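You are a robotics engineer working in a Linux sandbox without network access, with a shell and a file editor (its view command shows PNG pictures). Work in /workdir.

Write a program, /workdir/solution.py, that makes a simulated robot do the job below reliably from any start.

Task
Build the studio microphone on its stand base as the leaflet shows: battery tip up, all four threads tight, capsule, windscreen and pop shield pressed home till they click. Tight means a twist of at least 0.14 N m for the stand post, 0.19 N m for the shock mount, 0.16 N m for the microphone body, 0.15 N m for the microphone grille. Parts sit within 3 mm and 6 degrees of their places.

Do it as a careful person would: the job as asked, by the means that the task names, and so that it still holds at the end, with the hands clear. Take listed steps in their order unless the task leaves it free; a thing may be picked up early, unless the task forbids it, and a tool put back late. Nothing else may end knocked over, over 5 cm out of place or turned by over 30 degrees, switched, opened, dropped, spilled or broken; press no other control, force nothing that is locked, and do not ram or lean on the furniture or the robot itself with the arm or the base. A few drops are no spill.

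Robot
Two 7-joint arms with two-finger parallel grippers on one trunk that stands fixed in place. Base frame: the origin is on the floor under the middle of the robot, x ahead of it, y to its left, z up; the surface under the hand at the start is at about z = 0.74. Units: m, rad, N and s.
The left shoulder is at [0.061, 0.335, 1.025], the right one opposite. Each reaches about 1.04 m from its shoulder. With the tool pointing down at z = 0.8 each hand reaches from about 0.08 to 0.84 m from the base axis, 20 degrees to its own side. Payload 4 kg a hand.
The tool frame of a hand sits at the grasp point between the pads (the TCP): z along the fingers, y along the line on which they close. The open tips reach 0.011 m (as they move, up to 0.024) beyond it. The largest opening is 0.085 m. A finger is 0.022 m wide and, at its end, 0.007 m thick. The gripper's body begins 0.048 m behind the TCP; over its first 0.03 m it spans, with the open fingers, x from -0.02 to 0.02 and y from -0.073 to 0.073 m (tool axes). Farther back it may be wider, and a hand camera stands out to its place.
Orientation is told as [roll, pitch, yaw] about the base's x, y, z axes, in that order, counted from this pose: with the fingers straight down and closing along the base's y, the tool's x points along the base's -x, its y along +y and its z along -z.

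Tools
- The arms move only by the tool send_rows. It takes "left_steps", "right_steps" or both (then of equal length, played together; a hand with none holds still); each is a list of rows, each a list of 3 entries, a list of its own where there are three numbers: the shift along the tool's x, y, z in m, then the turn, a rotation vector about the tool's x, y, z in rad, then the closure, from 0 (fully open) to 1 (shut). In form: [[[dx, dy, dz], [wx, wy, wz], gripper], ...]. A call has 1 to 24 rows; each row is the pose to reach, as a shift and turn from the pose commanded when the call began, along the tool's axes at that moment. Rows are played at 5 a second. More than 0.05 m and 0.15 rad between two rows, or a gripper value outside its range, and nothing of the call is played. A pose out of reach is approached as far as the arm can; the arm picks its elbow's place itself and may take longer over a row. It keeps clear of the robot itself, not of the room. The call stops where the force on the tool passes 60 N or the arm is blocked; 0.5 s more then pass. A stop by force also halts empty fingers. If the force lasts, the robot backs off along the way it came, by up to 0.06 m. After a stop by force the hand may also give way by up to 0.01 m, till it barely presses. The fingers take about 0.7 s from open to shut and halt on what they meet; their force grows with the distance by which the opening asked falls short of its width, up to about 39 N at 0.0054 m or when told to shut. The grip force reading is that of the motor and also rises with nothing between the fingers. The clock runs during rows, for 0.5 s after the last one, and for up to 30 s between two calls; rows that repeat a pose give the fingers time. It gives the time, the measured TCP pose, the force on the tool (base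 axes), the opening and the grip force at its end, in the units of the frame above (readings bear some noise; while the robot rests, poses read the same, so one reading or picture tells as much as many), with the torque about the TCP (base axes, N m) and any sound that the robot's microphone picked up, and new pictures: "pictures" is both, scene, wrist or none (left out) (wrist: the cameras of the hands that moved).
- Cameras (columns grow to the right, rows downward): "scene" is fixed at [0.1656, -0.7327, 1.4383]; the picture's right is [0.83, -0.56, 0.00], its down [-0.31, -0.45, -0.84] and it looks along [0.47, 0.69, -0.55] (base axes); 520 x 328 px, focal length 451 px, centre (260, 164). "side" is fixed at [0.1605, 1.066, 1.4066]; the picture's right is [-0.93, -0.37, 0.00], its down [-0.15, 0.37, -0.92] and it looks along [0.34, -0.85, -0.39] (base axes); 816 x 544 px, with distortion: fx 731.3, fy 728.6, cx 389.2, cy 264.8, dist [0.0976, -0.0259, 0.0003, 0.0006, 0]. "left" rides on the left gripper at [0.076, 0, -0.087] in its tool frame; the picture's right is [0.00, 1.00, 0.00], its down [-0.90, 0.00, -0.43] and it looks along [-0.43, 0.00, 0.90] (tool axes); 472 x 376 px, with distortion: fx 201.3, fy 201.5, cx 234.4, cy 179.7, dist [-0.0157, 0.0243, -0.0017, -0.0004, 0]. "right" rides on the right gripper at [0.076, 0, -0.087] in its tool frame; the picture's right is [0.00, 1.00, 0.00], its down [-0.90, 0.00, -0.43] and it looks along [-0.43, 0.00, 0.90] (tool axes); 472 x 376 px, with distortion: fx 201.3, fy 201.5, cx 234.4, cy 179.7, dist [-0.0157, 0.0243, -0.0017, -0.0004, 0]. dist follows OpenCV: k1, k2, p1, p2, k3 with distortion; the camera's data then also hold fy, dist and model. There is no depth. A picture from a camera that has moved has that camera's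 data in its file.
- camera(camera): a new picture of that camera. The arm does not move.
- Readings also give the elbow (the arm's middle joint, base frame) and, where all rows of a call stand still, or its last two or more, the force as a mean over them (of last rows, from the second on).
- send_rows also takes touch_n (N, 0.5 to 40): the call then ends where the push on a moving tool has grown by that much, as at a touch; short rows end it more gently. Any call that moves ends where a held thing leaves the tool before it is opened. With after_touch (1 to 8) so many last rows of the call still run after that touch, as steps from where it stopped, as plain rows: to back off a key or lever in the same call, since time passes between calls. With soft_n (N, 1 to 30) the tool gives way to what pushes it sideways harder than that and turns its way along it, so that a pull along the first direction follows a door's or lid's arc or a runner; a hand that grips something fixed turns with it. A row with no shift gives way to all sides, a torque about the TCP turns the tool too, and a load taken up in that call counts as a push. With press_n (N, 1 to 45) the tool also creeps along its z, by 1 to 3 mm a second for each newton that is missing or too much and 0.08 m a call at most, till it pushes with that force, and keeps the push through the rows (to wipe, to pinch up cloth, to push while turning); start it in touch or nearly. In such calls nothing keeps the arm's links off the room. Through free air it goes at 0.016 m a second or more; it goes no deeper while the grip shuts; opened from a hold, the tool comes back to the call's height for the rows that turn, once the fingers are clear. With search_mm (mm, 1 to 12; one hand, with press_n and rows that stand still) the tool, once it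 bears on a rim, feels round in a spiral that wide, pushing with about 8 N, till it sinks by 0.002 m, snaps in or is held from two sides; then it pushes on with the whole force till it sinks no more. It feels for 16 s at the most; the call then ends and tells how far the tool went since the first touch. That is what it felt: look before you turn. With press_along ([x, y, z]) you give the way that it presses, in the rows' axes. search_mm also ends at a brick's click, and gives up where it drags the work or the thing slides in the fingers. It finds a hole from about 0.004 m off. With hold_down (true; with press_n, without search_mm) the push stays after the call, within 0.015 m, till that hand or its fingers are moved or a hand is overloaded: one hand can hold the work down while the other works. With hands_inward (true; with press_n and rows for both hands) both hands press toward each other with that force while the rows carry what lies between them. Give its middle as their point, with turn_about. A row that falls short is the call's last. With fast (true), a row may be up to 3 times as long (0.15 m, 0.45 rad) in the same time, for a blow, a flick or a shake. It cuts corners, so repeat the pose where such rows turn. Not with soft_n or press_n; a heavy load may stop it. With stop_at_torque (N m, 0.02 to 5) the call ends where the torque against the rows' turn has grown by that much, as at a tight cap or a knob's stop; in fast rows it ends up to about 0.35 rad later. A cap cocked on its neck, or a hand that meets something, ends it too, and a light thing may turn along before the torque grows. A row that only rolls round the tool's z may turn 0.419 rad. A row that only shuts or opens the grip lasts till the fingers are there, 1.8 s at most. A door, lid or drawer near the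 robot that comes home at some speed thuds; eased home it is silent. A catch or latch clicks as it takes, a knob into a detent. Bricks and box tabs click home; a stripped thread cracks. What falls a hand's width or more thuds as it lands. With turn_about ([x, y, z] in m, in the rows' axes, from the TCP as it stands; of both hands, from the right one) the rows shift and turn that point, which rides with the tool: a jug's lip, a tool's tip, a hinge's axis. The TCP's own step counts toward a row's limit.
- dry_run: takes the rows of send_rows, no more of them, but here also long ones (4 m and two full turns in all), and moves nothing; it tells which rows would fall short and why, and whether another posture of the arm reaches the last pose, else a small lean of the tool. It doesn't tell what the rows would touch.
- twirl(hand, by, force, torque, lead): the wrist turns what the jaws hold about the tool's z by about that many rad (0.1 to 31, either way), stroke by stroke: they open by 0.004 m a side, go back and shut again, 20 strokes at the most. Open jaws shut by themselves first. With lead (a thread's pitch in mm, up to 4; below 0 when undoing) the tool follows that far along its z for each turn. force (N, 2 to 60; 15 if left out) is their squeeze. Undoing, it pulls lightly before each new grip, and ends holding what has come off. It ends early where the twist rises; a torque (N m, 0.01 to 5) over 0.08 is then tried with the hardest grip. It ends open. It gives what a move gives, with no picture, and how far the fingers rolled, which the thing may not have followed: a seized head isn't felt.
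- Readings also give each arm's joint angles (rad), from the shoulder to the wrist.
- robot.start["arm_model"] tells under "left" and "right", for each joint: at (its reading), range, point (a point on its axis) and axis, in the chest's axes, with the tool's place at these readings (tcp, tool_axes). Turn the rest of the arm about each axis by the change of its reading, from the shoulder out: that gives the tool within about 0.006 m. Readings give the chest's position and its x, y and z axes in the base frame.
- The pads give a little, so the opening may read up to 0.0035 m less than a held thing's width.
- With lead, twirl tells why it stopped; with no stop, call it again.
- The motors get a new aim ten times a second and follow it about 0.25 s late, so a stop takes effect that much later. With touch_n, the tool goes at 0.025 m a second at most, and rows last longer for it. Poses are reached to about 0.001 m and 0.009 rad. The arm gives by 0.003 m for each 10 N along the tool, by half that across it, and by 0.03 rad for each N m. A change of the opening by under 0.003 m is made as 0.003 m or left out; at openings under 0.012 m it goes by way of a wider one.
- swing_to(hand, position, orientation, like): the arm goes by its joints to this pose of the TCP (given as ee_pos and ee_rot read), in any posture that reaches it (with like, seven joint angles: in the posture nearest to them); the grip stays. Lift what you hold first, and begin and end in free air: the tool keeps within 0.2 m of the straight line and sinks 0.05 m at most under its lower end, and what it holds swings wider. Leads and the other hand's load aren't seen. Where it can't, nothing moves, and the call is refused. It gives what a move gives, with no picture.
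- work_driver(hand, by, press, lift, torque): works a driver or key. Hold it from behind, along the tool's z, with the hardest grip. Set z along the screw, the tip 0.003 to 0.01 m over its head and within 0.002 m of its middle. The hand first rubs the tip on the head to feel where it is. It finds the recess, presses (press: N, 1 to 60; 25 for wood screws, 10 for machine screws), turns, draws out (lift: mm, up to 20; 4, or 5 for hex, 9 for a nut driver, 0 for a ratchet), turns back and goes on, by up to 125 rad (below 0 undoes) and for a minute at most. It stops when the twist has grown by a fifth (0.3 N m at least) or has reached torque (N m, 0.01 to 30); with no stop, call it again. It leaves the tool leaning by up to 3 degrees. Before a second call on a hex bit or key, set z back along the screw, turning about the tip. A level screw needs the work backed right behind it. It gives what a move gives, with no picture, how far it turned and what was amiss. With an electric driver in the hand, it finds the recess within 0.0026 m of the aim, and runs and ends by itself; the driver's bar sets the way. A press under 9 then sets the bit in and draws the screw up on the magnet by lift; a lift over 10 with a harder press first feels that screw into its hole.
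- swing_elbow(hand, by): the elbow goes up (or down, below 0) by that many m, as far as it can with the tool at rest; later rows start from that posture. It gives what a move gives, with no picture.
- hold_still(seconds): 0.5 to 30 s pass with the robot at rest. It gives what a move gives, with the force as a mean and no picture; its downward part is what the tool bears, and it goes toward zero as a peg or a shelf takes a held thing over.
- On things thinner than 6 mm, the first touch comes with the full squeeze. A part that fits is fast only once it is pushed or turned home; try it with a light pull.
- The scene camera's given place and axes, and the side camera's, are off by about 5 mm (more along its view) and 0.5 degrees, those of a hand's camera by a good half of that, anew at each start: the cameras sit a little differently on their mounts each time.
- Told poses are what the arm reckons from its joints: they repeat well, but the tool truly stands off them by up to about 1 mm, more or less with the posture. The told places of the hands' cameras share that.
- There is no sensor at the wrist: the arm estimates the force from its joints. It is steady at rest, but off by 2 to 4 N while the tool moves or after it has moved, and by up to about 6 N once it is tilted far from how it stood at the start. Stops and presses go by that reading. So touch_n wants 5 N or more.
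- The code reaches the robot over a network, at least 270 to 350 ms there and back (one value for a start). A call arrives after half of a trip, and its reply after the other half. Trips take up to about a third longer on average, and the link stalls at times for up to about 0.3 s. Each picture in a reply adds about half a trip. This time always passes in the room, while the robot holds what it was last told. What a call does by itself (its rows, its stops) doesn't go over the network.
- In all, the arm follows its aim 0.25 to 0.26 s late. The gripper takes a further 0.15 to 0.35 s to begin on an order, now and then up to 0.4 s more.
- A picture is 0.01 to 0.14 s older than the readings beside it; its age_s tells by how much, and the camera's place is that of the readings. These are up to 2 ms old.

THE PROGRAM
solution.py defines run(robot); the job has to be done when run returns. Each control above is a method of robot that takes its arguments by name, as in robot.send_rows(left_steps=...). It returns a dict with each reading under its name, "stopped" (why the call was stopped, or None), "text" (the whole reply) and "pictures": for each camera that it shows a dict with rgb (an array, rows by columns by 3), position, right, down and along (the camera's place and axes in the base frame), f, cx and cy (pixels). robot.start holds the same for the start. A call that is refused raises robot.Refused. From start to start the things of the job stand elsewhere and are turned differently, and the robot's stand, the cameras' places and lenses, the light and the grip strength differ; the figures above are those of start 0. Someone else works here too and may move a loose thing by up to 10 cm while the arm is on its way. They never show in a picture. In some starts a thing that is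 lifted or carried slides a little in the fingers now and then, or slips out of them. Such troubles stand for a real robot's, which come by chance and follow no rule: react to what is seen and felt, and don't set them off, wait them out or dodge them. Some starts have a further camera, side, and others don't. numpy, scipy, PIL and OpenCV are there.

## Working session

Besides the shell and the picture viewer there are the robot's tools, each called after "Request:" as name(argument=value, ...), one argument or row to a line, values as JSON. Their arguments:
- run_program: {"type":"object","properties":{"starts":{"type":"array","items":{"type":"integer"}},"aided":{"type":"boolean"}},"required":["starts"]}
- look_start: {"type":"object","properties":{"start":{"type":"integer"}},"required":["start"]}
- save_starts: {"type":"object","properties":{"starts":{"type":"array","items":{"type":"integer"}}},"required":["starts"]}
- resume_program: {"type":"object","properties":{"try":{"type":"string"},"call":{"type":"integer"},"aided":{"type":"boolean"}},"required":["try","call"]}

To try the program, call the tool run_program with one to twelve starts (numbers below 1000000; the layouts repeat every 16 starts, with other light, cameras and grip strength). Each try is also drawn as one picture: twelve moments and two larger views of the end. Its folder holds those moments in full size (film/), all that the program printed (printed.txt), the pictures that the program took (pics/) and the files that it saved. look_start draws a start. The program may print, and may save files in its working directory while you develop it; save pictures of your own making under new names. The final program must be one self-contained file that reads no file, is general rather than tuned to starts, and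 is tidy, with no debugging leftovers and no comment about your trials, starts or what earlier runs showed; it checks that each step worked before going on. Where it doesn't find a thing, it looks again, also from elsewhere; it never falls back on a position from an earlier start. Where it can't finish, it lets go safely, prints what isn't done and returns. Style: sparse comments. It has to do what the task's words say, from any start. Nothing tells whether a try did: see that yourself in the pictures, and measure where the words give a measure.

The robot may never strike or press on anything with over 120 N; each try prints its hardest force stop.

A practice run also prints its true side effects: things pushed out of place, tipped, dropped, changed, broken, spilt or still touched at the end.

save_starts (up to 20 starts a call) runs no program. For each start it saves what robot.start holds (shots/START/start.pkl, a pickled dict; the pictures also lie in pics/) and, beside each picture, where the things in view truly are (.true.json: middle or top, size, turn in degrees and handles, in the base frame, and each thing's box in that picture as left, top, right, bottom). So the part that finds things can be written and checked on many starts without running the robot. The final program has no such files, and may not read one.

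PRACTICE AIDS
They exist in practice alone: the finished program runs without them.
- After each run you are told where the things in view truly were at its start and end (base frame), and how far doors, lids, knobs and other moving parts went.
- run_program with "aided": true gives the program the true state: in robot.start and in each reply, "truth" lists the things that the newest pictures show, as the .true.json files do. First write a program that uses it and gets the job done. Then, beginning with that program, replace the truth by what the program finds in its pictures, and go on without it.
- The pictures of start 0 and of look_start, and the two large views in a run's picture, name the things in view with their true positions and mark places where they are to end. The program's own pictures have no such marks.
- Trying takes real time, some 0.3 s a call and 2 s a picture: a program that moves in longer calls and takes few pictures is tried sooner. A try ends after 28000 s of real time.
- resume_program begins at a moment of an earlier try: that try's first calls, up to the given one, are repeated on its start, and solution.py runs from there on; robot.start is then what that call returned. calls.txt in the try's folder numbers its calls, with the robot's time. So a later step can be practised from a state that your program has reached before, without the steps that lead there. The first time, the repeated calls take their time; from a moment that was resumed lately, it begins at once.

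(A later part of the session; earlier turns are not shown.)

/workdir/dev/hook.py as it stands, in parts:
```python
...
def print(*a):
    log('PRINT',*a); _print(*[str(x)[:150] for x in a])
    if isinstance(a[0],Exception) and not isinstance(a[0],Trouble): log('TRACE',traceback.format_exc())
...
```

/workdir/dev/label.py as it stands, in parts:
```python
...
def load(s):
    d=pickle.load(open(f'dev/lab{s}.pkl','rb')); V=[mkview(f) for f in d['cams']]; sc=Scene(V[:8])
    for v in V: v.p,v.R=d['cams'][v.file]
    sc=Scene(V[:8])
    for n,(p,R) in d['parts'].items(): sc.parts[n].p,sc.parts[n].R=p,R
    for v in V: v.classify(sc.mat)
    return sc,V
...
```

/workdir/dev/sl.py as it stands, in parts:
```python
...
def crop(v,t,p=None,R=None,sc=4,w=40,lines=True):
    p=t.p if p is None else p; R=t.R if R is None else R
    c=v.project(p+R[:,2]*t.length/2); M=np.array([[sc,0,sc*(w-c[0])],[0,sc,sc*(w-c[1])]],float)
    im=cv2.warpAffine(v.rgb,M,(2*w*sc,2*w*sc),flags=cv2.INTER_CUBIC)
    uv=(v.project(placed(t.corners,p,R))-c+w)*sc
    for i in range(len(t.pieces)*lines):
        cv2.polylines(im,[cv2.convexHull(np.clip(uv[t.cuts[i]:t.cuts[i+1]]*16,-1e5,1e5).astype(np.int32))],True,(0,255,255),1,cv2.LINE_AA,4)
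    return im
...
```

View /tmp/tip.png

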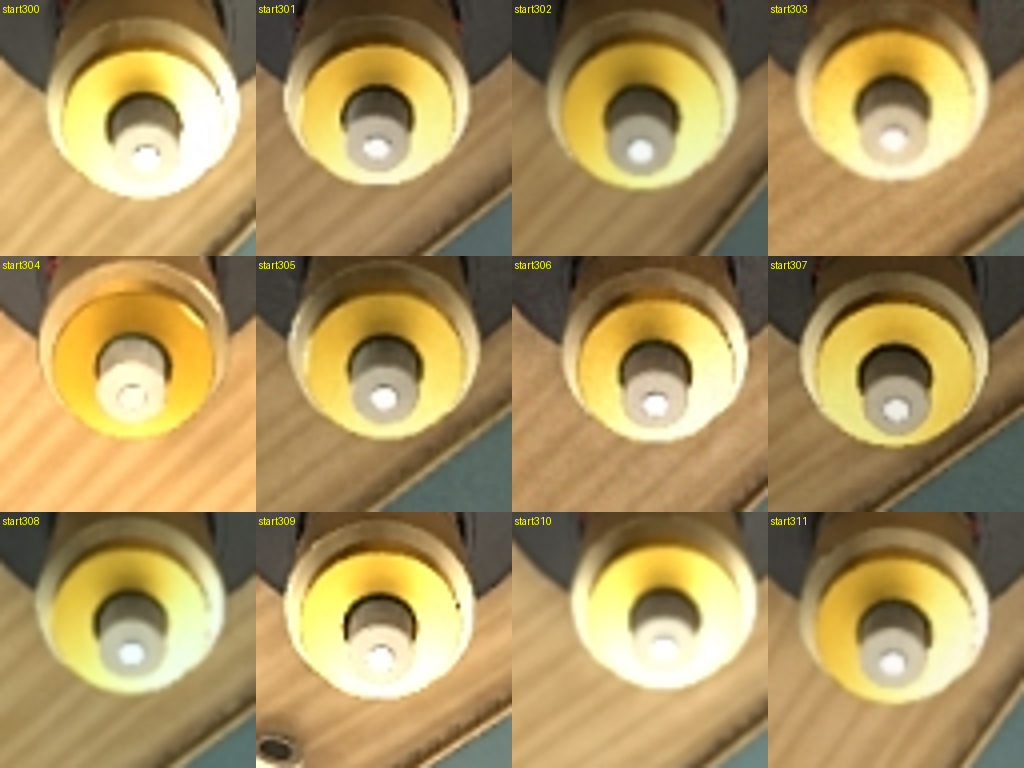

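Request:
run_program(
  starts=[312,313,314,315,48211,97534,250009,377770,512347,640008,803141,999983],
)

```text
start 312: the program ran to its end; ended at 2087 s after 751 calls; force stops 0; side effects: none; picture: runs/059_start312/film.png
truly, at the start (base frame, m): stand base middle [0.506, -0.111, 0.768], turned -11.0 degrees; microphone battery middle [0.503, -0.351, 0.765], turned 132.0 degrees; stand post middle [0.556, 0.05, 0.763], turned -60.0 degrees; shock mount middle [0.509, 0.134, 0.769], turned -43.0 degrees; microphone body middle [0.704, -0.123, 0.774], turned -161.0 degrees; microphone capsule middle [0.59, -0.355, 0.765], turned -118.0 degrees; microphone grille middle [0.616, -0.232, 0.774], turned 170.0 degrees; foam windscreen middle [0.696, -0.33, 0.779], turned 7.0 degrees; pop shield middle [0.616, 0.111, 0.861], turned -87.0 degrees; tuner box middle [0.433, -0.528, 0.749], turned -3.0 degrees; plectrum tin middle [0.328, -0.53, 0.748], turned -84.0 degrees; album middle [0.548, -0.555, 0.748], turned -95.0 degrees; blue plug middle [0.554, 0.347, 0.747], turned -90.0 degrees
truly, at the end (base frame, m): stand base middle [0.381, -0.047, 0.758], turned 45.0 degrees; microphone battery middle [0.38, -0.047, 0.892], turned 128.0 degrees; stand post middle [0.381, -0.047, 0.792], turned 129.0 degrees; shock mount middle [0.381, -0.047, 0.825], turned -68.0 degrees; microphone body middle [0.381, -0.047, 0.864], turned 158.0 degrees; microphone capsule middle [0.381, -0.047, 0.92], turned 140.0 degrees; microphone grille middle [0.381, -0.047, 0.923], turned -169.0 degrees; foam windscreen middle [0.381, -0.047, 0.934], turned 4.0 degrees; pop shield middle [0.418, -0.085, 0.865], turned 46.0 degrees; patch bay middle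 [0.586, 0.645, 0.766], turned -90.0 degrees; album middle [0.548, -0.555, 0.748], turned -95.0 degrees; mailer left back ear middle [0.51, -0.7, 0.741], turned to 0.0 degrees (shut 90.0, open 0.0); tuner box middle [0.433, -0.528, 0.749], turned -3.0 degrees; yellow plug middle [0.539, 0.471, 0.747], turned -90.0 degrees; mailer left inner wall middle [0.413, -0.626, 0.741], turned to 0.0 degrees (shut 90.0, open 0.0); mailer left lid wing middle [0.609, -0.714, 0.741], turned to 0.0 degrees (shut 90.0, open 0.0)
truly, parts that move: mailer left back ear turns from 90 (shut) to 0 (open) degrees: 0 at the start, 0 to 0 on the way, 0 at the end; mailer left inner wall turns from 90 (shut) to 0 (open) degrees: 0 at the start, 0 to 0 on the way, 0 at the end; mailer left lid wing turns from 90 (shut) to 0 (open) degrees: 0 at the start, 0 to 0 on the way, 0 at the end; mailer left wall top turns from 90 (shut) to 0 (open) degrees: 0 at the start, 0 to 0 on the way, 0 at the end; mailer left outer wall turns from 90 (shut) to 0 (open) degrees: 0 at the start, 0 to 0 on the way, 0 at the end; mailer back wall turns from 90 (shut) to 0 (open) degrees: -0 at the start, -0 to -0 on the way, -0 at the end
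the shock mount slipped out of the fingers
the grille slipped out of the fingers

start 313: the program ran to its end; ended at 2171 s after 812 calls; force stops 0; side effects: none; picture: runs/059_start313/film.png
truly, at the start (base frame, m): stand base middle [0.615, -0.172, 0.77], turned 102.0 degrees; microphone battery middle [0.43, -0.393, 0.747], turned 90.0 degrees; stand post middle [0.444, -0.146, 0.758], turned 147.0 degrees; shock mount middle [0.466, 0.059, 0.769], turned -168.0 degrees; microphone body middle [0.651, 0.013, 0.774], turned -19.0 degrees; microphone capsule middle [0.665, -0.32, 0.765], turned -158.0 degrees; microphone grille middle [0.479, -0.337, 0.774], turned -113.0 degrees; foam windscreen middle [0.599, -0.404, 0.779], turned -146.0 degrees; pop shield middle [0.584, 0.085, 0.861], turned -90.0 degrees; blue plug middle [0.504, 0.297, 0.747], turned -90.0 degrees; leaflet middle [0.808, -0.141, 0.885], turned -90.0 degrees; blue patch lead middle [0.624, 0.317, 0.743]; blue plug middle [0.504, 0.337, 0.747], turned -90.0 degrees; microphone board middle [0.724, -0.142, 0.754], turned -90.0 degrees
truly, at the end (base frame, m): stand base middle [0.34, -0.043, 0.758], turned 30.0 degrees; microphone battery middle [0.34, -0.042, 0.892], turned -101.0 degrees; stand post middle [0.34, -0.043, 0.792], turned 0.0 degrees; shock mount middle [0.34, -0.043, 0.825], turned 125.0 degrees; microphone body middle [0.34, -0.043, 0.864], turned 83.0 degrees; microphone capsule middle [0.34, -0.043, 0.92], turned -86.0 degrees; microphone grille middle [0.34, -0.043, 0.923], turned 3.0 degrees; foam windscreen middle [0.34, -0.043, 0.934], turned -119.0 degrees; pop shield middle [0.366, -0.089, 0.865], turned 31.0 degrees; patch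 bay middle [0.536, 0.595, 0.766], turned -90.0 degrees; album middle [0.498, -0.605, 0.748], turned -95.0 degrees; green plug middle [0.662, 0.503, 0.747], turned 0.0 degrees; tuner box middle [0.381, -0.581, 0.749], turned -6.0 degrees; mailer left lid wing middle [0.559, -0.764, 0.741], turned to 0.0 degrees (shut 90.0, open 0.0); mailer left back ear middle [0.46, -0.75, 0.741], turned to 0.0 degrees (shut 90.0, open 0.0); yellow plug middle [0.489, 0.421, 0.747], turned -90.0 degrees
truly, parts that move: mailer left lid wing turns from 90 (shut) to 0 (open) degrees: 0 at the start, 0 to 0 on the way, 0 at the end; mailer left back ear turns from 90 (shut) to 0 (open) degrees: 0 at the start, 0 to 0 on the way, 0 at the end; mailer left inner wall turns from 90 (shut) to 0 (open) degrees: 0 at the start, 0 to 0 on the way, 0 at the end; mailer left wall top turns from 90 (shut) to 0 (open) degrees: 0 at the start, 0 to 0 on the way, 0 at the end; mailer left outer wall turns from 90 (shut) to 0 (open) degrees: 0 at the start, 0 to 0 on the way, 0 at the end
the base slipped out of the fingers
the base slipped out of the fingers
the grille slipped out of the fingers

start 314: the program ran to its end; ended at 1781 s after 604 calls; force stops 0; side effects: none; picture: runs/059_start314/film.png
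truly, at the start (base frame, m): stand base middle [0.535, -0.015, 0.77], turned -89.0 degrees; microphone battery middle [0.47, -0.277, 0.777], turned 0.0 degrees; stand post middle [0.464, 0.078, 0.763], turned -83.0 degrees; shock mount middle [0.507, 0.253, 0.769], turned -22.0 degrees; microphone body middle [0.645, 0.207, 0.774], turned -24.0 degrees; microphone capsule middle [0.592, -0.316, 0.753], turned -85.0 degrees; microphone grille middle [0.451, -0.169, 0.773], turned -179.0 degrees; foam windscreen middle [0.57, -0.179, 0.779], turned -172.0 degrees; pop shield middle [0.569, 0.214, 0.861], turned -89.0 degrees; blue plug middle [0.504, 0.397, 0.747], turned -90.0 degrees; blue plug middle [0.504, 0.437, 0.747], turned -90.0 degrees; yellow plug middle [0.489, 0.481, 0.747], turned -90.0 degrees; leaflet middle [0.796, -0.01, 0.885], turned -89.0 degrees; microphone board middle [0.712, -0.012, 0.754], turned -89.0 degrees
truly, at the end (base frame, m): stand base middle [0.329, -0.04, 0.758], turned 43.0 degrees; microphone battery middle [0.329, -0.04, 0.892], turned 10.0 degrees; stand post middle [0.329, -0.04, 0.792], turned 62.0 degrees; shock mount middle [0.329, -0.04, 0.825], turned -42.0 degrees; microphone body middle [0.329, -0.04, 0.864], turned 124.0 degrees; microphone capsule middle [0.329, -0.04, 0.92], turned 127.0 degrees; microphone grille middle [0.329, -0.04, 0.923], turned 77.0 degrees; foam windscreen middle [0.329, -0.04, 0.934], turned -146.0 degrees; pop shield middle [0.366, -0.079, 0.865], turned 42.0 degrees; patch bay middle [0.536, 0.695, 0.766], turned -90.0 degrees; mailer left lid wing middle [0.559, -0.664, 0.741], turned to 0.0 degrees (shut 90.0, open 0.0); yellow plug middle [0.489, 0.521, 0.747], turned -90.0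 degrees; album middle [0.498, -0.505, 0.748], turned -95.0 degrees; mailer left back ear middle [0.46, -0.65, 0.741], turned to 0.0 degrees (shut 90.0, open 0.0); green plug middle [0.662, 0.603, 0.747], turned 0.0 degrees; yellow plug middle [0.489, 0.481, 0.747], turned -90.0 degrees
truly, parts that move: mailer left lid wing turns from 90 (shut) to 0 (open) degrees: 0 at the start, 0 to 0 on the way, 0 at the end; mailer left back ear turns from 90 (shut) to 0 (open) degrees: 0 at the start, 0 to 0 on the way, 0 at the end; mailer left wall top turns from 90 (shut) to 0 (open) degrees: 0 at the start, 0 to 0 on the way, 0 at the end; mailer left inner wall turns from 90 (shut) to 0 (open) degrees: 0 at the start, 0 to 0 on the way, 0 at the end; mailer left outer wall turns from 90 (shut) to 0 (open) degrees: 0 at the start, 0 to 0 on the way, 0 at the end; mailer lid turns from 90 (shut) to 0 (open) degrees: -0 at the start, -0 to -0 on the way, -0 at the end

start 315: the program ran to its end; ended at 1889 s after 661 calls; force stops 0; side effects: none; picture: runs/059_start315/film.png
truly, at the start (base frame, m): stand base middle [0.532, -0.114, 0.77], turned 166.0 degrees; microphone battery middle [0.718, -0.37, 0.777], turned 80.0 degrees; stand post middle [0.494, 0.153, 0.751], turned 168.0 degrees; shock mount middle [0.574, 0.109, 0.769], turned 38.0 degrees; microphone body middle [0.704, -0.063, 0.774], turned -31.0 degrees; microphone capsule middle [0.662, -0.379, 0.765], turned 118.0 degrees; microphone grille middle [0.638, -0.283, 0.774], turned 93.0 degrees; foam windscreen middle [0.714, -0.192, 0.779], turned 113.0 degrees; pop shield middle [0.637, 0.12, 0.861], turned -90.0 degrees; plectrum tin middle [0.328, -0.58, 0.748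], turned -84.0 degrees; tuner box middle [0.433, -0.578, 0.749], turned -3.0 degrees; mailer left inner wall middle [0.413, -0.676, 0.741], turned to 0.0 degrees (shut 90.0, open 0.0); mailer left front ear middle [0.317, -0.75, 0.741], turned to -0.0 degrees (shut 90.0, open 0.0); mailer left wall top middle [0.413, -0.71, 0.741], turned to 0.0 degrees (shut 90.0, open 0.0); mailer left outer wall middle [0.413, -0.745, 0.741], turned to 0.0 degrees (shut 90.0, open 0.0); album middle [0.548, -0.605, 0.748], turned -95.0 degrees
truly, at the end (base frame, m): stand base middle [0.389, -0.05, 0.758], turned 46.0 degrees; microphone battery middle [0.389, -0.05, 0.892], turned 75.0 degrees; stand post middle [0.389, -0.05, 0.792], turned 45.0 degrees; shock mount middle [0.389, -0.05, 0.825], turned 122.0 degrees; microphone body middle [0.389, -0.05, 0.864], turned 26.0 degrees; microphone capsule middle [0.389, -0.05, 0.92], turned 158.0 degrees; microphone grille middle [0.389, -0.05, 0.923], turned 42.0 degrees; foam windscreen middle [0.389, -0.05, 0.934], turned 145.0 degrees; pop shield middle [0.427, -0.087, 0.865], turned 47.0 degrees; patch bay middle [0.586, 0.595, 0.766], turned -90.0 degrees; album middle [0.548, -0.605, 0.748], turned -95.0 degrees; tuner box middle [0.433, -0.578, 0.749], turned -3.0 degrees; mailer left inner wall middle [0.413, -0.676, 0.741], turned to 0.0 degrees (shut 90.0, open 0.0); mailer left back ear middle [0.51, -0.75, 0.741], turned to 0.0 degrees (shut 90.0, open 0.0); mailer left wall top middle [0.413, -0.71, 0.741], turned to 0.0 degrees (shut 90.0, open 0.0); yellow plug middle [0.539, 0.421, 0.747], turned -90.0 degrees
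truly, parts that move: mailer left inner wall turns from 90 (shut) to 0 (open) degrees: 0 at the start, 0 to 0 on the way, 0 at the end; mailer left front ear turns from 90 (shut) to 0 (open) degrees: -0 at the start, -0 to -0 on the way, -0 at the end; mailer left wall top turns from 90 (shut) to 0 (open) degrees: 0 at the start, 0 to 0 on the way, 0 at the end; mailer left outer wall turns from 90 (shut) to 0 (open) degrees: 0 at the start, 0 to 0 on the way, 0 at the end; mailer left back ear turns from 90 (shut) to 0 (open) degrees: 0 at the start, 0 to 0 on the way, 0 at the end; mailer left lid wing turns from 90 (shut) to 0 (open) degrees: 0 at the start, 0 to 0 on the way, 0 at the end
the shock mount slipped out of the fingers

start 48211: the program ran to its end; ended at 1824 s after 638 calls; force stops 0; side effects: none; picture: runs/059_start48211/film.png
truly, at the start (base frame, m): stand base middle [0.524, -0.137, 0.77], turned 110.0 degrees; microphone battery middle [0.652, -0.279, 0.777], turned -73.0 degrees; stand post middle [0.664, -0.06, 0.763], turned -143.0 degrees; shock mount middle [0.469, 0.096, 0.769], turned 177.0 degrees; microphone body middle [0.668, 0.032, 0.774], turned 67.0 degrees; microphone capsule middle [0.534, -0.382, 0.765], turned -171.0 degrees; microphone grille middle [0.332, -0.364, 0.762], turned -21.0 degrees; foam windscreen middle [0.621, -0.371, 0.779], turned -112.0 degrees; pop shield middle [0.593, 0.082, 0.861], turned -91.0 degrees; blue plug middle [0.504, 0.297, 0.747], turned -90.0 degrees; blue plug middle [0.504, 0.337, 0.747], turned -90.0 degrees; tuner box middle [0.383, -0.578, 0.749], turned -3.0 degrees; album middle [0.498, -0.605, 0.748], turned -95.0 degrees; yellow plug middle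 [0.489, 0.381, 0.747], turned -90.0 degrees; blue patch lead middle [0.624, 0.317, 0.743]; plectrum tin middle [0.278, -0.58, 0.748], turned -84.0 degrees
truly, at the end (base frame, m): stand base middle [0.339, -0.049, 0.758], turned 32.0 degrees; microphone battery middle [0.34, -0.049, 0.892], turned -70.0 degrees; stand post middle [0.339, -0.049, 0.792], turned 30.0 degrees; shock mount middle [0.339, -0.049, 0.825], turned 122.0 degrees; microphone body middle [0.339, -0.049, 0.864], turned 174.0 degrees; microphone capsule middle [0.339, -0.049, 0.92], turned -82.0 degrees; microphone grille middle [0.339, -0.049, 0.923], turned -1.0 degrees; foam windscreen middle [0.339, -0.049, 0.934], turned -85.0 degrees; pop shield middle [0.368, -0.093, 0.865], turned 31.0 degrees; album middle [0.498, -0.605, 0.748], turned -95.0 degrees; tuner box middle [0.383, -0.578, 0.749], turned -3.0 degrees; mailer left lid wing middle [0.559, -0.764, 0.741], turned to 0.0 degrees (shut 90.0, open 0.0); mailer left back ear middle [0.46, -0.75, 0.741], turned to 0.0 degrees (shut 90.0, open 0.0); mailer left inner wall middle [0.363, -0.676, 0.741], turned to 0.0 degrees (shut 90.0, open 0.0); mailer left wall top middle [0.363, -0.71, 0.741], turned to 0.0 degrees (shut 90.0, open 0.0); mailer left outer wall middle [0.363, -0.745, 0.741], turned to 0.0 degrees (shut 90.0, open 0.0)
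truly, parts that move: mailer left lid wing turns from 90 (shut) to 0 (open) degrees: 0 at the start, 0 to 0 on the way, 0 at the end; mailer left back ear turns from 90 (shut) to 0 (open) degrees: 0 at the start, 0 to 0 on the way, 0 at the end; mailer left inner wall turns from 90 (shut) to 0 (open) degrees: 0 at the start, 0 to 0 on the way, 0 at the end; mailer left wall top turns from 90 (shut) to 0 (open) degrees: 0 at the start, 0 to 0 on the way, 0 at the end; mailer left outer wall turns from 90 (shut) to 0 (open) degrees: 0 at the start, 0 to 0 on the way, 0 at the end; mailer left front ear turns from 90 (shut) to 0 (open) degrees: -0 at the start, -0 to -0 on the way, -0 at the end
the grille is no longer where it was

start 97534: the program ran to its end; ended at 1983 s after 673 calls; force stops 0; side effects: none; picture: runs/059_start97534/film.png
truly, at the start (base frame, m): stand base middle [0.685, -0.067, 0.77], turned 176.0 degrees; microphone battery middle [0.57, -0.305, 0.777], turned -24.0 degrees; stand post middle [0.709, 0.066, 0.763], turned -136.0 degrees; shock mount middle [0.717, 0.216, 0.769], turned 85.0 degrees; microphone body middle [0.573, 0.158, 0.774], turned 0.0 degrees; microphone capsule middle [0.569, -0.231, 0.765], turned -179.0 degrees; microphone grille middle [0.644, -0.244, 0.774], turned 154.0 degrees; foam windscreen middle [0.694, -0.314, 0.779], turned 86.0 degrees; pop shield middle [0.653, 0.166, 0.861], turned -85.0 degrees
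truly, at the end (base frame, m): stand base middle [0.439, -0.042, 0.758], turned 43.0 degrees; microphone battery middle [0.439, -0.042, 0.892], turned -22.0 degrees; stand post middle [0.439, -0.042, 0.792], turned 160.0 degrees; shock mount middle [0.439, -0.042, 0.825], turned -61.0 degrees; microphone body middle [0.439, -0.042, 0.864], turned 15.0 degrees; microphone capsule middle [0.439, -0.042, 0.92], turned 133.0 degrees; microphone grille middle [0.439, -0.042, 0.923], turned -148.0 degrees; foam windscreen middle [0.439, -0.042, 0.934], turned 92.0 degrees; pop shield middle [0.475, -0.081, 0.865], turned 43.0 degrees; patch bay middle [0.636, 0.695, 0.766], turned -90.0 degrees; mailer left back ear middle [0.56, -0.65, 0.741], turned to 0.0 degrees (shut 90.0, open 0.0); yellow plug middle [0.589, 0.521, 0.747], turned -90.0 degrees; mailer left wall top middle [0.463, -0.61, 0.741], turned to 0.0 degrees (shut 90.0, open 0.0); mailer left inner wall middle [0.463, -0.576, 0.741], turned to 0.0 degrees (shut 90.0, open 0.0); mailer left outer wall middle [0.463, -0.645, 0.741], turned to 0.0 degrees (shut 90.0, open 0.0); album middle [0.598, -0.505, 0.748], turned -95.0 degrees
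truly, parts that move: mailer left back ear turns from 90 (shut) to 0 (open) degrees: 0 at the start, 0 to 0 on the way, 0 at the end; mailer left wall top turns from 90 (shut) to 0 (open) degrees: 0 at the start, 0 to 0 on the way, 0 at the end; mailer left inner wall turns from 90 (shut) to 0 (open) degrees: 0 at the start, 0 to 0 on the way, 0 at the end; mailer left outer wall turns from 90 (shut) to 0 (open) degrees: 0 at the start, 0 to 0 on the way, 0 at the end; mailer left lid wing turns from 90 (shut) to 0 (open) degrees: 0 at the start, 0 to 0 on the way, 0 at the end

start 250009: the program ran to its end; ended at 1929 s after 682 calls; force stops 0; side effects: none; picture: runs/059_start250009/film.png
truly, at the start (base frame, m): stand base middle [0.615, -0.172, 0.77], turned 102.0 degrees; microphone battery middle [0.43, -0.393, 0.747], turned 90.0 degrees; stand post middle [0.444, -0.146, 0.758], turned 147.0 degrees; shock mount middle [0.466, 0.059, 0.769], turned -168.0 degrees; microphone body middle [0.651, 0.013, 0.774], turned -19.0 degrees; microphone capsule middle [0.665, -0.32, 0.765], turned -158.0 degrees; microphone grille middle [0.479, -0.337, 0.774], turned -113.0 degrees; foam windscreen middle [0.599, -0.404, 0.779], turned -146.0 degrees; pop shield middle [0.584, 0.085, 0.861], turned -90.0 degrees; blue plug middle [0.504, 0.297, 0.747], turned -90.0 degrees; blue plug middle [0.504, 0.337, 0.747], turned -90.0 degrees; leaflet middle [0.808, -0.141, 0.885], turned -90.0 degrees
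truly, at the end (base frame, m): stand base middle [0.339, -0.037, 0.758], turned 38.0 degrees; microphone battery middle [0.339, -0.037, 0.892], turned -92.0 degrees; stand post middle [0.339, -0.037, 0.792], turned -96.0 degrees; shock mount middle [0.339, -0.037, 0.825], turned 151.0 degrees; microphone body middle [0.339, -0.037, 0.864], turned -1.0 degrees; microphone capsule middle [0.339, -0.037, 0.92], turned -47.0 degrees; microphone grille middle [0.339, -0.037, 0.923], turned 11.0 degrees; foam windscreen middle [0.339, -0.037, 0.934], turned -118.0 degrees; pop shield middle [0.372, -0.078, 0.865], turned 39.0 degrees; patch bay middle [0.536, 0.595, 0.766], turned -90.0 degrees; album middle [0.498, -0.605, 0.748], turned -95.0 degrees; green plug middle [0.662, 0.503, 0.747], turned 0.0 degrees; tuner box middle [0.383, -0.578, 0.749], turned -3.0 degrees; mailer left lid wing middle [0.559, -0.764, 0.741], turned to 0.0 degrees (shut 90.0, open 0.0); mailer left back ear middle [0.46, -0.75, 0.741], turned to 0.0 degrees (shut 90.0, open 0.0); yellow plug middle [0.489, 0.421, 0.747], turned -90.0 degrees
truly, parts that move: mailer left lid wing turns from 90 (shut) to 0 (open) degrees: 0 at the start, 0 to 0 on the way, 0 at the end; mailer left back ear turns from 90 (shut) to 0 (open) degrees: 0 at the start, 0 to 0 on the way, 0 at the end; mailer left inner wall turns from 90 (shut) to 0 (open) degrees: 0 at the start, 0 to 0 on the way, 0 at the end; mailer left wall top turns from 90 (shut) to 0 (open) degrees: 0 at the start, 0 to 0 on the way, 0 at the end; mailer left outer wall turns from 90 (shut) to 0 (open) degrees: 0 at the start, 0 to 0 on the way, 0 at the end
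the capsule slipped out of the fingers

start 377770: the program ran to its end; ended at 1745 s after 592 calls; force stops 0; side effects: none; picture: runs/059_start377770/film.png
truly, at the start (base frame, m): stand base middle [0.535, -0.015, 0.77], turned -89.0 degrees; microphone battery middle [0.47, -0.277, 0.777], turned 0.0 degrees; stand post middle [0.464, 0.078, 0.763], turned -83.0 degrees; shock mount middle [0.507, 0.253, 0.769], turned -22.0 degrees; microphone body middle [0.645, 0.207, 0.774], turned -24.0 degrees; microphone capsule middle [0.592, -0.316, 0.753], turned -85.0 degrees; microphone grille middle [0.451, -0.169, 0.773], turned -179.0 degrees; foam windscreen middle [0.57, -0.179, 0.779], turned -172.0 degrees; pop shield middle [0.569, 0.214, 0.861], turned -89.0 degrees; blue plug middle [0.504, 0.397, 0.747], turned -90.0 degrees
truly, at the end (base frame, m): stand base middle [0.33, -0.04, 0.758], turned 43.0 degrees; microphone battery middle [0.33, -0.04, 0.892], turned -5.0 degrees; stand post middle [0.33, -0.04, 0.792], turned 125.0 degrees; shock mount middle [0.33, -0.04, 0.825], turned -176.0 degrees; microphone body middle [0.33, -0.04, 0.864], turned 164.0 degrees; microphone capsule middle [0.33, -0.04, 0.92], turned 148.0 degrees; microphone grille middle [0.33, -0.04, 0.923], turned 103.0 degrees; foam windscreen middle [0.33, -0.04, 0.934], turned -148.0 degrees; pop shield middle [0.366, -0.079, 0.865], turned 43.0 degrees; patch bay middle [0.536, 0.695, 0.766], turned -90.0 degrees; yellow plug middle [0.489, 0.521, 0.747], turned -90.0 degrees; mailer left lid wing middle [0.559, -0.664, 0.741], turned to 0.0 degrees (shut 90.0, open 0.0); album middle [0.498, -0.505, 0.748], turned -95.0 degrees; mailer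 left back ear middle [0.46, -0.65, 0.741], turned to 0.0 degrees (shut 90.0, open 0.0); green plug middle [0.662, 0.603, 0.747], turned 0.0 degrees; yellow plug middle [0.489, 0.481, 0.747], turned -90.0 degrees
truly, parts that move: mailer left lid wing turns from 90 (shut) to 0 (open) degrees: 0 at the start, 0 to 0 on the way, 0 at the end; mailer left back ear turns from 90 (shut) to 0 (open) degrees: 0 at the start, 0 to 0 on the way, 0 at the end; mailer left wall top turns from 90 (shut) to 0 (open) degrees: 0 at the start, 0 to 0 on the way, 0 at the end; mailer left inner wall turns from 90 (shut) to 0 (open) degrees: 0 at the start, 0 to 0 on the way, 0 at the end; mailer left outer wall turns from 90 (shut) to 0 (open) degrees: 0 at the start, 0 to 0 on the way, 0 at the end; mailer lid turns from 90 (shut) to 0 (open) degrees: -0 at the start, -0 to -0 on the way, -0 at the end

start 512347: the program ran to its end; ended at 2023 s after 705 calls; force stops 0; side effects: none; picture: runs/059_start512347/film.png
truly, at the start (base frame, m): stand base middle [0.532, -0.114, 0.77], turned 166.0 degrees; microphone battery middle [0.718, -0.37, 0.777], turned 80.0 degrees; stand post middle [0.494, 0.153, 0.751], turned 168.0 degrees; shock mount middle [0.574, 0.109, 0.769], turned 38.0 degrees; microphone body middle [0.704, -0.063, 0.774], turned -31.0 degrees; microphone capsule middle [0.662, -0.379, 0.765], turned 118.0 degrees; microphone grille middle [0.638, -0.283, 0.774], turned 93.0 degrees; foam windscreen middle [0.714, -0.192, 0.779], turned 113.0 degrees; pop shield middle [0.637, 0.12, 0.861], turned -90.0 degrees; blue plug middle [0.554, 0.297, 0.747], turned -90.0 degrees
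truly, at the end (base frame, m): stand base middle [0.391, -0.052, 0.758], turned 36.0 degrees; microphone battery middle [0.391, -0.051, 0.892], turned 74.0 degrees; stand post middle [0.391, -0.052, 0.792], turned 54.0 degrees; shock mount middle [0.391, -0.052, 0.825], turned -55.0 degrees; microphone body middle [0.391, -0.052, 0.864], turned 29.0 degrees; microphone capsule middle [0.391, -0.052, 0.92], turned 52.0 degrees; microphone grille middle [0.391, -0.052, 0.923], turned 74.0 degrees; foam windscreen middle [0.391, -0.052, 0.934], turned 119.0 degrees; pop shield middle [0.422, -0.094, 0.865], turned 38.0 degrees; patch bay middle [0.586, 0.595, 0.766], turned -90.0 degrees; album middle [0.548, -0.605, 0.748], turned -95.0 degrees; tuner box middle [0.433, -0.578, 0.749], turned -3.0 degrees; mailer left inner wall middle [0.413, -0.676, 0.741], turned to 0.0 degrees (shut 90.0, open 0.0); mailer left back ear middle [0.51, -0.75, 0.741], turned to 0.0 degrees (shut 90.0, open 0.0); yellow plug middle [0.539, 0.421, 0.747], turned -90.0 degrees; mailer left wall top middle [0.413, -0.71, 0.741], turned to 0.0 degrees (shut 90.0, open 0.0)
truly, parts that move: mailer left inner wall turns from 90 (shut) to 0 (open) degrees: 0 at the start, 0 to 0 on the way, 0 at the end; mailer left back ear turns from 90 (shut) to 0 (open) degrees: 0 at the start, 0 to 0 on the way, 0 at the end; mailer left wall top turns from 90 (shut) to 0 (open) degrees: 0 at the start, 0 to 0 on the way, 0 at the end; mailer left lid wing turns from 90 (shut) to 0 (open) degrees: 0 at the start, 0 to 0 on the way, 0 at the end; mailer left outer wall turns from 90 (shut) to 0 (open) degrees: 0 at the start, 0 to 0 on the way, 0 at the end
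the post slipped out of the fingers
the capsule slipped out of the fingers
the pop shield did not click home

start 640008: the program ran to its end; ended at 1793 s after 607 calls; force stops 0; side effects: none; picture: runs/059_start640008/film.png
truly, at the start (base frame, m): stand base middle [0.506, -0.111, 0.768], turned -11.0 degrees; microphone battery middle [0.503, -0.351, 0.765], turned 132.0 degrees; stand post middle [0.556, 0.05, 0.763], turned -60.0 degrees; shock mount middle [0.509, 0.134, 0.769], turned -43.0 degrees; microphone body middle [0.704, -0.123, 0.774], turned -161.0 degrees; microphone capsule middle [0.59, -0.355, 0.765], turned -118.0 degrees; microphone grille middle [0.616, -0.232, 0.774], turned 170.0 degrees; foam windscreen middle [0.696, -0.33, 0.779], turned 7.0 degrees; pop shield middle [0.616, 0.11, 0.861], turned -87.0 degrees; blue plug middle [0.554, 0.347, 0.747], turned -90.0 degrees
truly, at the end (base frame, m): stand base middle [0.372, 0.029, 0.758], turned 42.0 degrees; microphone battery middle [0.372, 0.029, 0.892], turned 130.0 degrees; stand post middle [0.372, 0.029, 0.792], turned 161.0 degrees; shock mount middle [0.372, 0.029, 0.825], turned -168.0 degrees; microphone body middle [0.372, 0.029, 0.864], turned 160.0 degrees; microphone capsule middle [0.372, 0.029, 0.92], turned -97.0 degrees; microphone grille middle [0.372, 0.029, 0.923], turned -31.0 degrees; foam windscreen middle [0.372, 0.029, 0.934], turned 3.0 degrees; pop shield middle [0.407, -0.01, 0.865], turned 41.0 degrees; patch bay middle [0.586, 0.645, 0.766], turned -90.0 degrees; album middle [0.548, -0.555, 0.748], turned -95.0 degrees; mailer left back ear middle [0.51, -0.7, 0.741], turned to 0.0 degrees (shut 90.0, open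 0.0); tuner box middle [0.433, -0.528, 0.749], turned -3.0 degrees; yellow plug middle [0.539, 0.471, 0.747], turned -90.0 degrees; mailer left inner wall middle [0.413, -0.626, 0.741], turned to 0.0 degrees (shut 90.0, open 0.0); mailer left lid wing middle [0.609, -0.714, 0.741], turned to 0.0 degrees (shut 90.0, open 0.0)
truly, parts that move: mailer left back ear turns from 90 (shut) to 0 (open) degrees: 0 at the start, 0 to 0 on the way, 0 at the end; mailer left inner wall turns from 90 (shut) to 0 (open) degrees: 0 at the start, 0 to 0 on the way, 0 at the end; mailer left lid wing turns from 90 (shut) to 0 (open) degrees: 0 at the start, 0 to 0 on the way, 0 at the end; mailer left wall top turns from 90 (shut) to 0 (open) degrees: 0 at the start, 0 to 0 on the way, 0 at the end; mailer left outer wall turns from 90 (shut) to 0 (open) degrees: 0 at the start, 0 to 0 on the way, 0 at the end

start 803141: the program ran to its end; ended at 2135 s after 749 calls; force stops 0; side effects: none; picture: runs/059_start803141/film.png
truly, at the start (base frame, m): stand base middle [0.534, 0.026, 0.77], turned -90.0 degrees; microphone battery middle [0.482, -0.174, 0.777], turned 98.0 degrees; stand post middle [0.45, 0.295, 0.763], turned -114.0 degrees; shock mount middle [0.51, 0.289, 0.769], turned -91.0 degrees; microphone body middle [0.642, 0.21, 0.774], turned 36.0 degrees; microphone capsule middle [0.406, -0.135, 0.753], turned -148.0 degrees; microphone grille middle [0.466, -0.309, 0.768], turned -93.0 degrees; foam windscreen middle [0.603, -0.111, 0.779], turned 18.0 degrees; pop shield middle [0.571, 0.254, 0.861], turned -90.0 degrees; blue plug middle [0.504, 0.497, 0.747], turned -90.0 degrees; blue plug middle [0.504, 0.537, 0.747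], turned -90.0 degrees; yellow plug middle [0.489, 0.581, 0.747], turned -90.0 degrees; blue patch lead middle [0.624, 0.517, 0.743]
truly, at the end (base frame, m): stand base middle [0.305, 0.053, 0.758], turned 40.0 degrees; microphone battery middle [0.305, 0.053, 0.892], turned 86.0 degrees; stand post middle [0.305, 0.053, 0.792], turned 99.0 degrees; shock mount middle [0.305, 0.053, 0.825], turned -99.0 degrees; microphone body middle [0.305, 0.053, 0.864], turned -113.0 degrees; microphone capsule middle [0.305, 0.053, 0.92], turned -82.0 degrees; microphone grille middle [0.305, 0.053, 0.923], turned -111.0 degrees; foam windscreen middle [0.305, 0.053, 0.934], turned 101.0 degrees; pop shield middle [0.339, 0.012, 0.865], turned 40.0 degrees; yellow plug middle [0.489, 0.581, 0.747], turned -90.0 degrees; yellow plug middle [0.489, 0.621, 0.747], turned -90.0 degrees; blue plug middle [0.504, 0.537, 0.747], turned -90.0 degrees; mailer left lid wing middle [0.559, -0.564, 0.741], turned to 0.0 degrees (shut 90.0, open 0.0); yellow patch lead middle [0.609, 0.602, 0.743]; blue plug middle [0.504, 0.497, 0.747], turned -90.0 degrees; mailer lid middle [0.558, -0.685, 0.741], turned to -0.0 degrees (shut 90.0, open 0.0)
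truly, parts that move: mailer left lid wing turns from 90 (shut) to 0 (open) degrees: 0 at the start, 0 to 0 on the way, 0 at the end; mailer lid turns from 90 (shut) to 0 (open) degrees: -0 at the start, -0 to -0 on the way, -0 at the end; mailer left back ear turns from 90 (shut) to 0 (open) degrees: 0 at the start, 0 to 0 on the way, 0 at the end; mailer back wall turns from 90 (shut) to 0 (open) degrees: -0 at the start, -0 to -0 on the way, -0 at the end; mailer tuck flap turns from 90 (shut) to 0 (open) degrees: -0 at the start, -0 to -0 on the way, -0 at the end; mailer left inner wall turns from 90 (shut) to 0 (open) degrees: 0 at the start, 0 to 0 on the way, 0 at the end; mailer left outer wall turns from 90 (shut) to 0 (open) degrees: 0 at the start, 0 to 0 on the way, 0 at the end; mailer left wall top turns from 90 (shut) to 0 (open) degrees: 0 at the start, 0 to 0 on the way, 0 at the end
the base is not where it was
the windscreen slipped out of the fingers

start 999983: the program ran to its end; ended at 1914 s after 647 calls; force stops 0; side effects: none; picture: runs/059_start999983/film.png
truly, at the start (base frame, m): stand base middle [0.644, 0.075, 0.77], turned -89.0 degrees; microphone battery middle [0.562, -0.039, 0.777], turned -6.0 degrees; stand post middle [0.539, 0.201, 0.758], turned 150.0 degrees; shock mount middle [0.602, 0.271, 0.769], turned 9.0 degrees; microphone body middle [0.75, -0.069, 0.774], turned -170.0 degrees; microphone capsule middle [0.622, -0.042, 0.765], turned -174.0 degrees; microphone grille middle [0.676, -0.054, 0.78], turned -89.0 degrees; foam windscreen middle [0.541, -0.195, 0.774], turned -117.0 degrees; pop shield middle [0.678, 0.304, 0.861], turned -89.0 degrees; blue plug middle [0.604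, 0.497, 0.747], turned -90.0 degrees; tuner box middle [0.483, -0.378, 0.749], turned -3.0 degrees; plectrum tin middle [0.378, -0.38, 0.748], turned -84.0 degrees; blue plug middle [0.604, 0.537, 0.747], turned -90.0 degrees
truly, at the end (base frame, m): stand base middle [0.428, 0.051, 0.758], turned 48.0 degrees; microphone battery middle [0.428, 0.051, 0.892], turned 1.0 degrees; stand post middle [0.428, 0.051, 0.792], turned 17.0 degrees; shock mount middle [0.428, 0.051, 0.825], turned 70.0 degrees; microphone body middle [0.428, 0.051, 0.864], turned 178.0 degrees; microphone capsule middle [0.428, 0.051, 0.92], turned 158.0 degrees; microphone grille middle [0.428, 0.051, 0.923], turned -89.0 degrees; foam windscreen middle [0.428, 0.051, 0.934], turned 159.0 degrees; pop shield middle [0.467, 0.016, 0.865], turned 50.0 degrees; yellow plug middle [0.589, 0.581, 0.747], turned -90.0 degrees; yellow plug middle [0.589, 0.621, 0.747], turned -90.0 degrees; mailer left back ear middle [0.56, -0.55, 0.741], turned to 0.0 degrees (shut 90.0, open 0.0); blue plug middle [0.604, 0.537, 0.747], turned -90.0 degrees; mailer back wall middle [0.561, -0.685, 0.741], turned to -0.0 degrees (shut 90.0, open 0.0); mailer left outer wall middle [0.463, -0.545, 0.741], turned to 0.0 degrees (shut 90.0, open 0.0); blue plug middle [0.604, 0.497, 0.747], turned -90.0 degrees
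truly, parts that move: mailer left back ear turns from 90 (shut) to 0 (open) degrees: 0 at the start, 0 to 0 on the way, 0 at the end; mailer back wall turns from 90 (shut) to 0 (open) degrees: -0 at the start, -0 to -0 on the way, -0 at the end; mailer left outer wall turns from 90 (shut) to 0 (open) degrees: 0 at the start, 0 to 0 on the way, 0 at the end; mailer left wall top turns from 90 (shut) to 0 (open) degrees: 0 at the start, 0 to 0 on the way, 0 at the end; mailer left lid wing turns from 90 (shut) to 0 (open) degrees: 0 at the start, 0 to 0 on the way, 0 at the end; mailer lid turns from 90 (shut) to 0 (open) degrees: -0 at the start, -0 to -0 on the way, -0 at the end; mailer left inner wall turns from 90 (shut) to 0 (open) degrees: 0 at the start, 0 to 0 on the way, 0 at the end; mailer left front ear turns from 90 (shut) to 0 (open) degrees: -0 at the start, -0 to -0 on the way, -0 at the end
```

View /workdir/runs/059_start313/film.png

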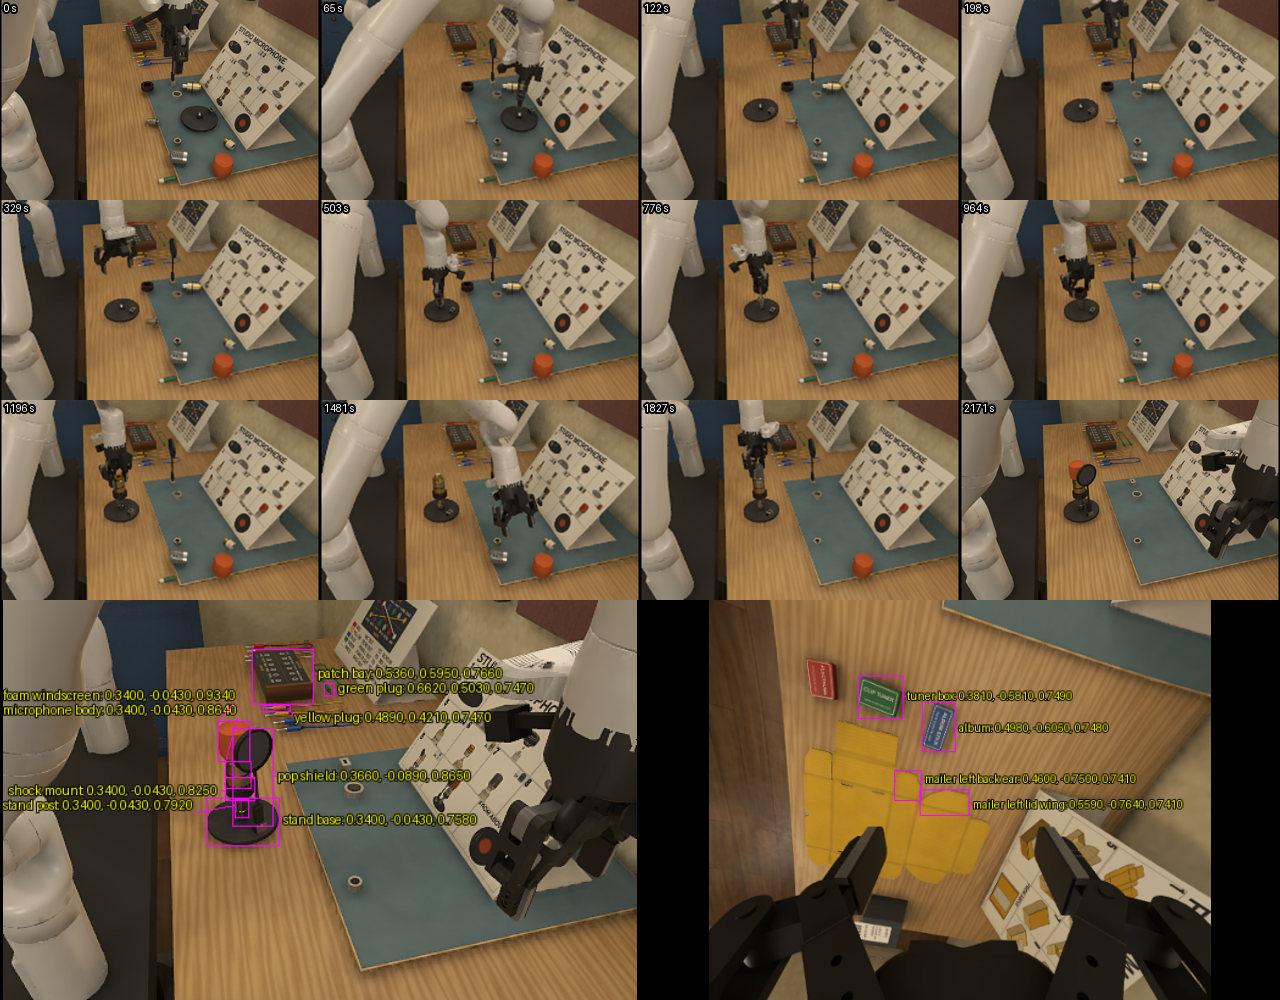

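```bash
cd /workdir; python3 dev/tipup.py 059 0.977 >/dev/null 2>&1; python3 - <<'E'
import glob,json,numpy as np
for s,lo in (('313',480),('512347',600)):
    print('==',s)
    for f in sorted(glob.glob(f'runs/059_start{s}/pics/*.json'),key=lambda f:int(f.split('/')[-1].split('_')[0])):
        n=int(f.split('/')[-1].split('_')[0])
        if n<lo: continue
        j=json.load(open(f)); p,r,dn,al=(np.array(j[k]) for k in('position','right','down','along'))
        x=-.9026*dn-.4305*al; z=-.4305*dn+.9026*al; t=p-.076*x+.087*z
        print(f.split('/')[-1][:5],'%d,%d,%d'%tuple(t*1000),'L%d'%np.degrees(np.arccos(-z[2].clip(-1,1))),end=' | ')
    print()
E
```

```text
== 313
483_r 370,-81,945 L0 | 524_r 340,-40,963 L0 | 527_r 340,-41,963 L0 | 529_r 430,-282,845 L0 | 531_r 421,-391,836 L0 | 538_r 420,-392,766 L0 | 550_r 470,-232,856 L21 | 552_r 550,-154,846 L21 | 559_r 568,-174,780 L21 | 570_r 467,-63,885 L0 | 572_r 543,-138,873 L0 | 580_r 543,-138,803 L0 | 587_r 364,-85,994 L0 | 604_r 340,-42,976 L0 | 608_r 338,-40,976 L0 | 611_r 549,-313,853 L27 | 613_r 652,-283,843 L27 | 620_r 663,-314,781 L27 | 632_r 577,-246,861 L0 | 634_r 606,-141,851 L0 | 641_r 605,-140,781 L0 | 650_r 363,-87,987 L0 | 667_r 339,-42,996 L0 | 670_r 339,-41,996 L0 | 672_r 506,-206,836 L22 | 676_l 454,-328,847 L21 | 684_l 476,-335,784 L27 | 692_l 448,260,1019 L0 | 694_l 469,19,1019 L0 | 696_l 619,80,1019 L12 | 698_l 619,299,1019 L11 | 701_r 449,-259,1019 L0 | 703_r 469,-20,1019 L0 | 705_r 620,-78,1021 L12 | 707_r 619,-299,1018 L11 | 710_r 417,-434,860 L0 | 712_r 469,-539,851 L17 | 715_r 438,-492,833 L37 | 719_r 437,-533,778 L37 | 733_r 516,-34,872 L0 | 735_r 544,-141,861 L0 | 742_r 543,-139,791 L0 | 749_r 362,-85,1016 L0 | 789_r 339,-41,1010 L0 | 792_r 339,-41,1010 L0 | 794_r 534,-311,872 L1 | 796_r 597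,-400,859 L0 | 800_r 598,-402,788 L0 | 810_r 659,-244,869 L0 | 812_r 615,-341,859 L0 | 820_r 614,-344,790 L0 | 828_r 362,-85,1030 L0 | 844_r 338,-41,1021 L0 | 847_r 338,-41,1021 L0 | 849_r 527,197,872 L39 | 851_r 528,83,863 L38 | 858_r 570,86,806 L41 | 864_r 399,-144,869 L37 | 
== 512347
604_r 418,-90,1017 L0 | 644_r 389,-50,1011 L0 | 647_r 389,-51,1010 L0 | 651_r 654,-290,870 L0 | 653_r 710,-191,859 L0 | 660_r 711,-192,789 L0 | 667_r 421,-91,1029 L0 | 684_r 390,-50,1021 L0 | 687_r 389,-51,1021 L0 | 690_r 581,231,872 L39 | 692_r 580,117,863 L39 | 699_r 622,120,807 L40 | 705_r 457,-147,870 L37 | 738_r 389,-50,1021 L0 | 741_r 390,-51,1020 L0 | 743_r 661,-44,855 L21 | 745_r 551,-56,845 L21 | 753_r 544,-32,780 L22 | 759_r 466,-151,861 L67 | 
```

```bash
cd /workdir; python3 - <<'E'
import json,numpy as np,cv2
from PIL import Image,ImageDraw
def tile(f,pt=None,half=60):
    im=Image.open(f+'.png').convert('RGB'); j=json.load(open(f+'.json'))
    if pt is not None:
        # top view of the desk plane around pt
        g=np.stack(np.meshgrid(np.linspace(.11,-.11,330),np.linspace(.11,-.11,330),indexing='ij'),-1)
        P=np.dstack([g+pt[:2],np.full((330,330),pt[2])])-j['position']
        X,Y,Z=(P@np.array(j[k]) for k in('right','down','along')); x,y=X/Z,Y/Z; r2=x*x+y*y; d=j['dist']; k=1+d[0]*r2+d[1]*r2*r2
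        im=Image.fromarray(cv2.remap(np.array(im),(j['cx']+j['f']*x*k).astype('f4'),(j['cy']+j['f']*y*k).astype('f4'),cv2.INTER_CUBIC))
        D=ImageDraw.Draw(im); D.line((165,0,165,330),fill=(255,0,255)); D.line((0,165,330,165),fill=(255,0,255))
    else: im=im.resize((330,263)).crop((0,0,330,330))
    ImageDraw.Draw(im).text((3,3),f.split('/')[-1],fill=(255,255,0)); return np.array(im)
d='runs/059_start313/pics/'; pt=np.array([.383,-.578,.758])
a=[tile(d+n,pt) for n in('531_right','701_right','710_right','712_right')]
d='runs/059_start512347/pics/'
b=[tile(d+n) for n in('699_right','705_right','745_right','759_right')]
Image.fromarray(np.vstack([np.hstack(a),np.hstack(b)])).save('/tmp/m.png')
E
sed -n 630,712p runs/059_start512347/calls.txt | cut -c1-90 | tr '\n' '|' | cut -c1-2500
```

```text
630 1818.9 s send_rows|631 1820.5 s send_rows|632 1821.7 s send_rows|633 1822.9 s send_rows|634 1824.1 s send_rows|635 1828.1 s send_rows|636 1828.4 s camera|637 1830.3 s send_rows|638 1832.1 s send_rows|639 1837.7 s send_rows|640 1843.3 s send_rows|641 1844.5 s send_rows|642 1844.8 s camera|643 1847.6 s send_rows|644 1848.8 s send_rows|645 1852.3 s send_rows|646 1853.6 s send_rows|647 1859.5 s send_rows|648 1862.2 s send_rows|649 1867.4 s send_rows|650 1869.5 s send_rows|651 1870.7 s send_rows|652 1871.8 s send_rows|653 1873.0 s send_rows|654 1876.6 s send_rows|655 1877.9 s send_rows|656 1885.2 s send_rows|657 1889.2 s send_rows|658 1891.3 s send_rows|659 1892.5 s send_rows|660 1893.6 s send_rows|661 1894.8 s send_rows|662 1900.3 s send_rows|663 1901.8 s send_rows|664 1919.2 s send_rows|665 1924.3 s send_rows|666 1930.6 s send_rows|667 1934.5 s send_rows|668 1937.1 s swing_elbow|669 1940.4 s send_rows|670 1942.0 s send_rows|671 1943.8 s send_rows|672 1945.3 s send_rows|673 1949.4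 s send_rows|674 1949.7 s camera|675 1955.6 s send_rows|676 1958.8 s send_rows|677 1959.1 s camera|678 1963.8 s send_rows|679 1964.0 s camera|680 1967.7 s send_rows|681 1968.0 s camera|682 1971.0 s send_rows|683 1972.6 s send_rows|684 1973.8 s send_rows|685 1975.0 s send_rows|686 1976.1 s send_rows|687 1980.1 s send_rows|688 1980.4 s camera|689 1982.3 s send_rows|690 1984.1 s send_rows|691 1990.0 s send_rows|692 1994.1 s send_rows|693 1996.0 s swing_elbow|694 1996.3 s camera|695 1999.1 s send_rows|696 2000.3 s send_rows|697 2001.5 s send_rows|698 2002.7 s send_rows|699 2008.3 s send_rows|700 2010.6 s send_rows|701 2013.4 s send_rows|702 2015.2 s send_rows|703 2017.0 s send_rows|704 2018.8 s send_rows|705 2023.3 s send_rows|
```

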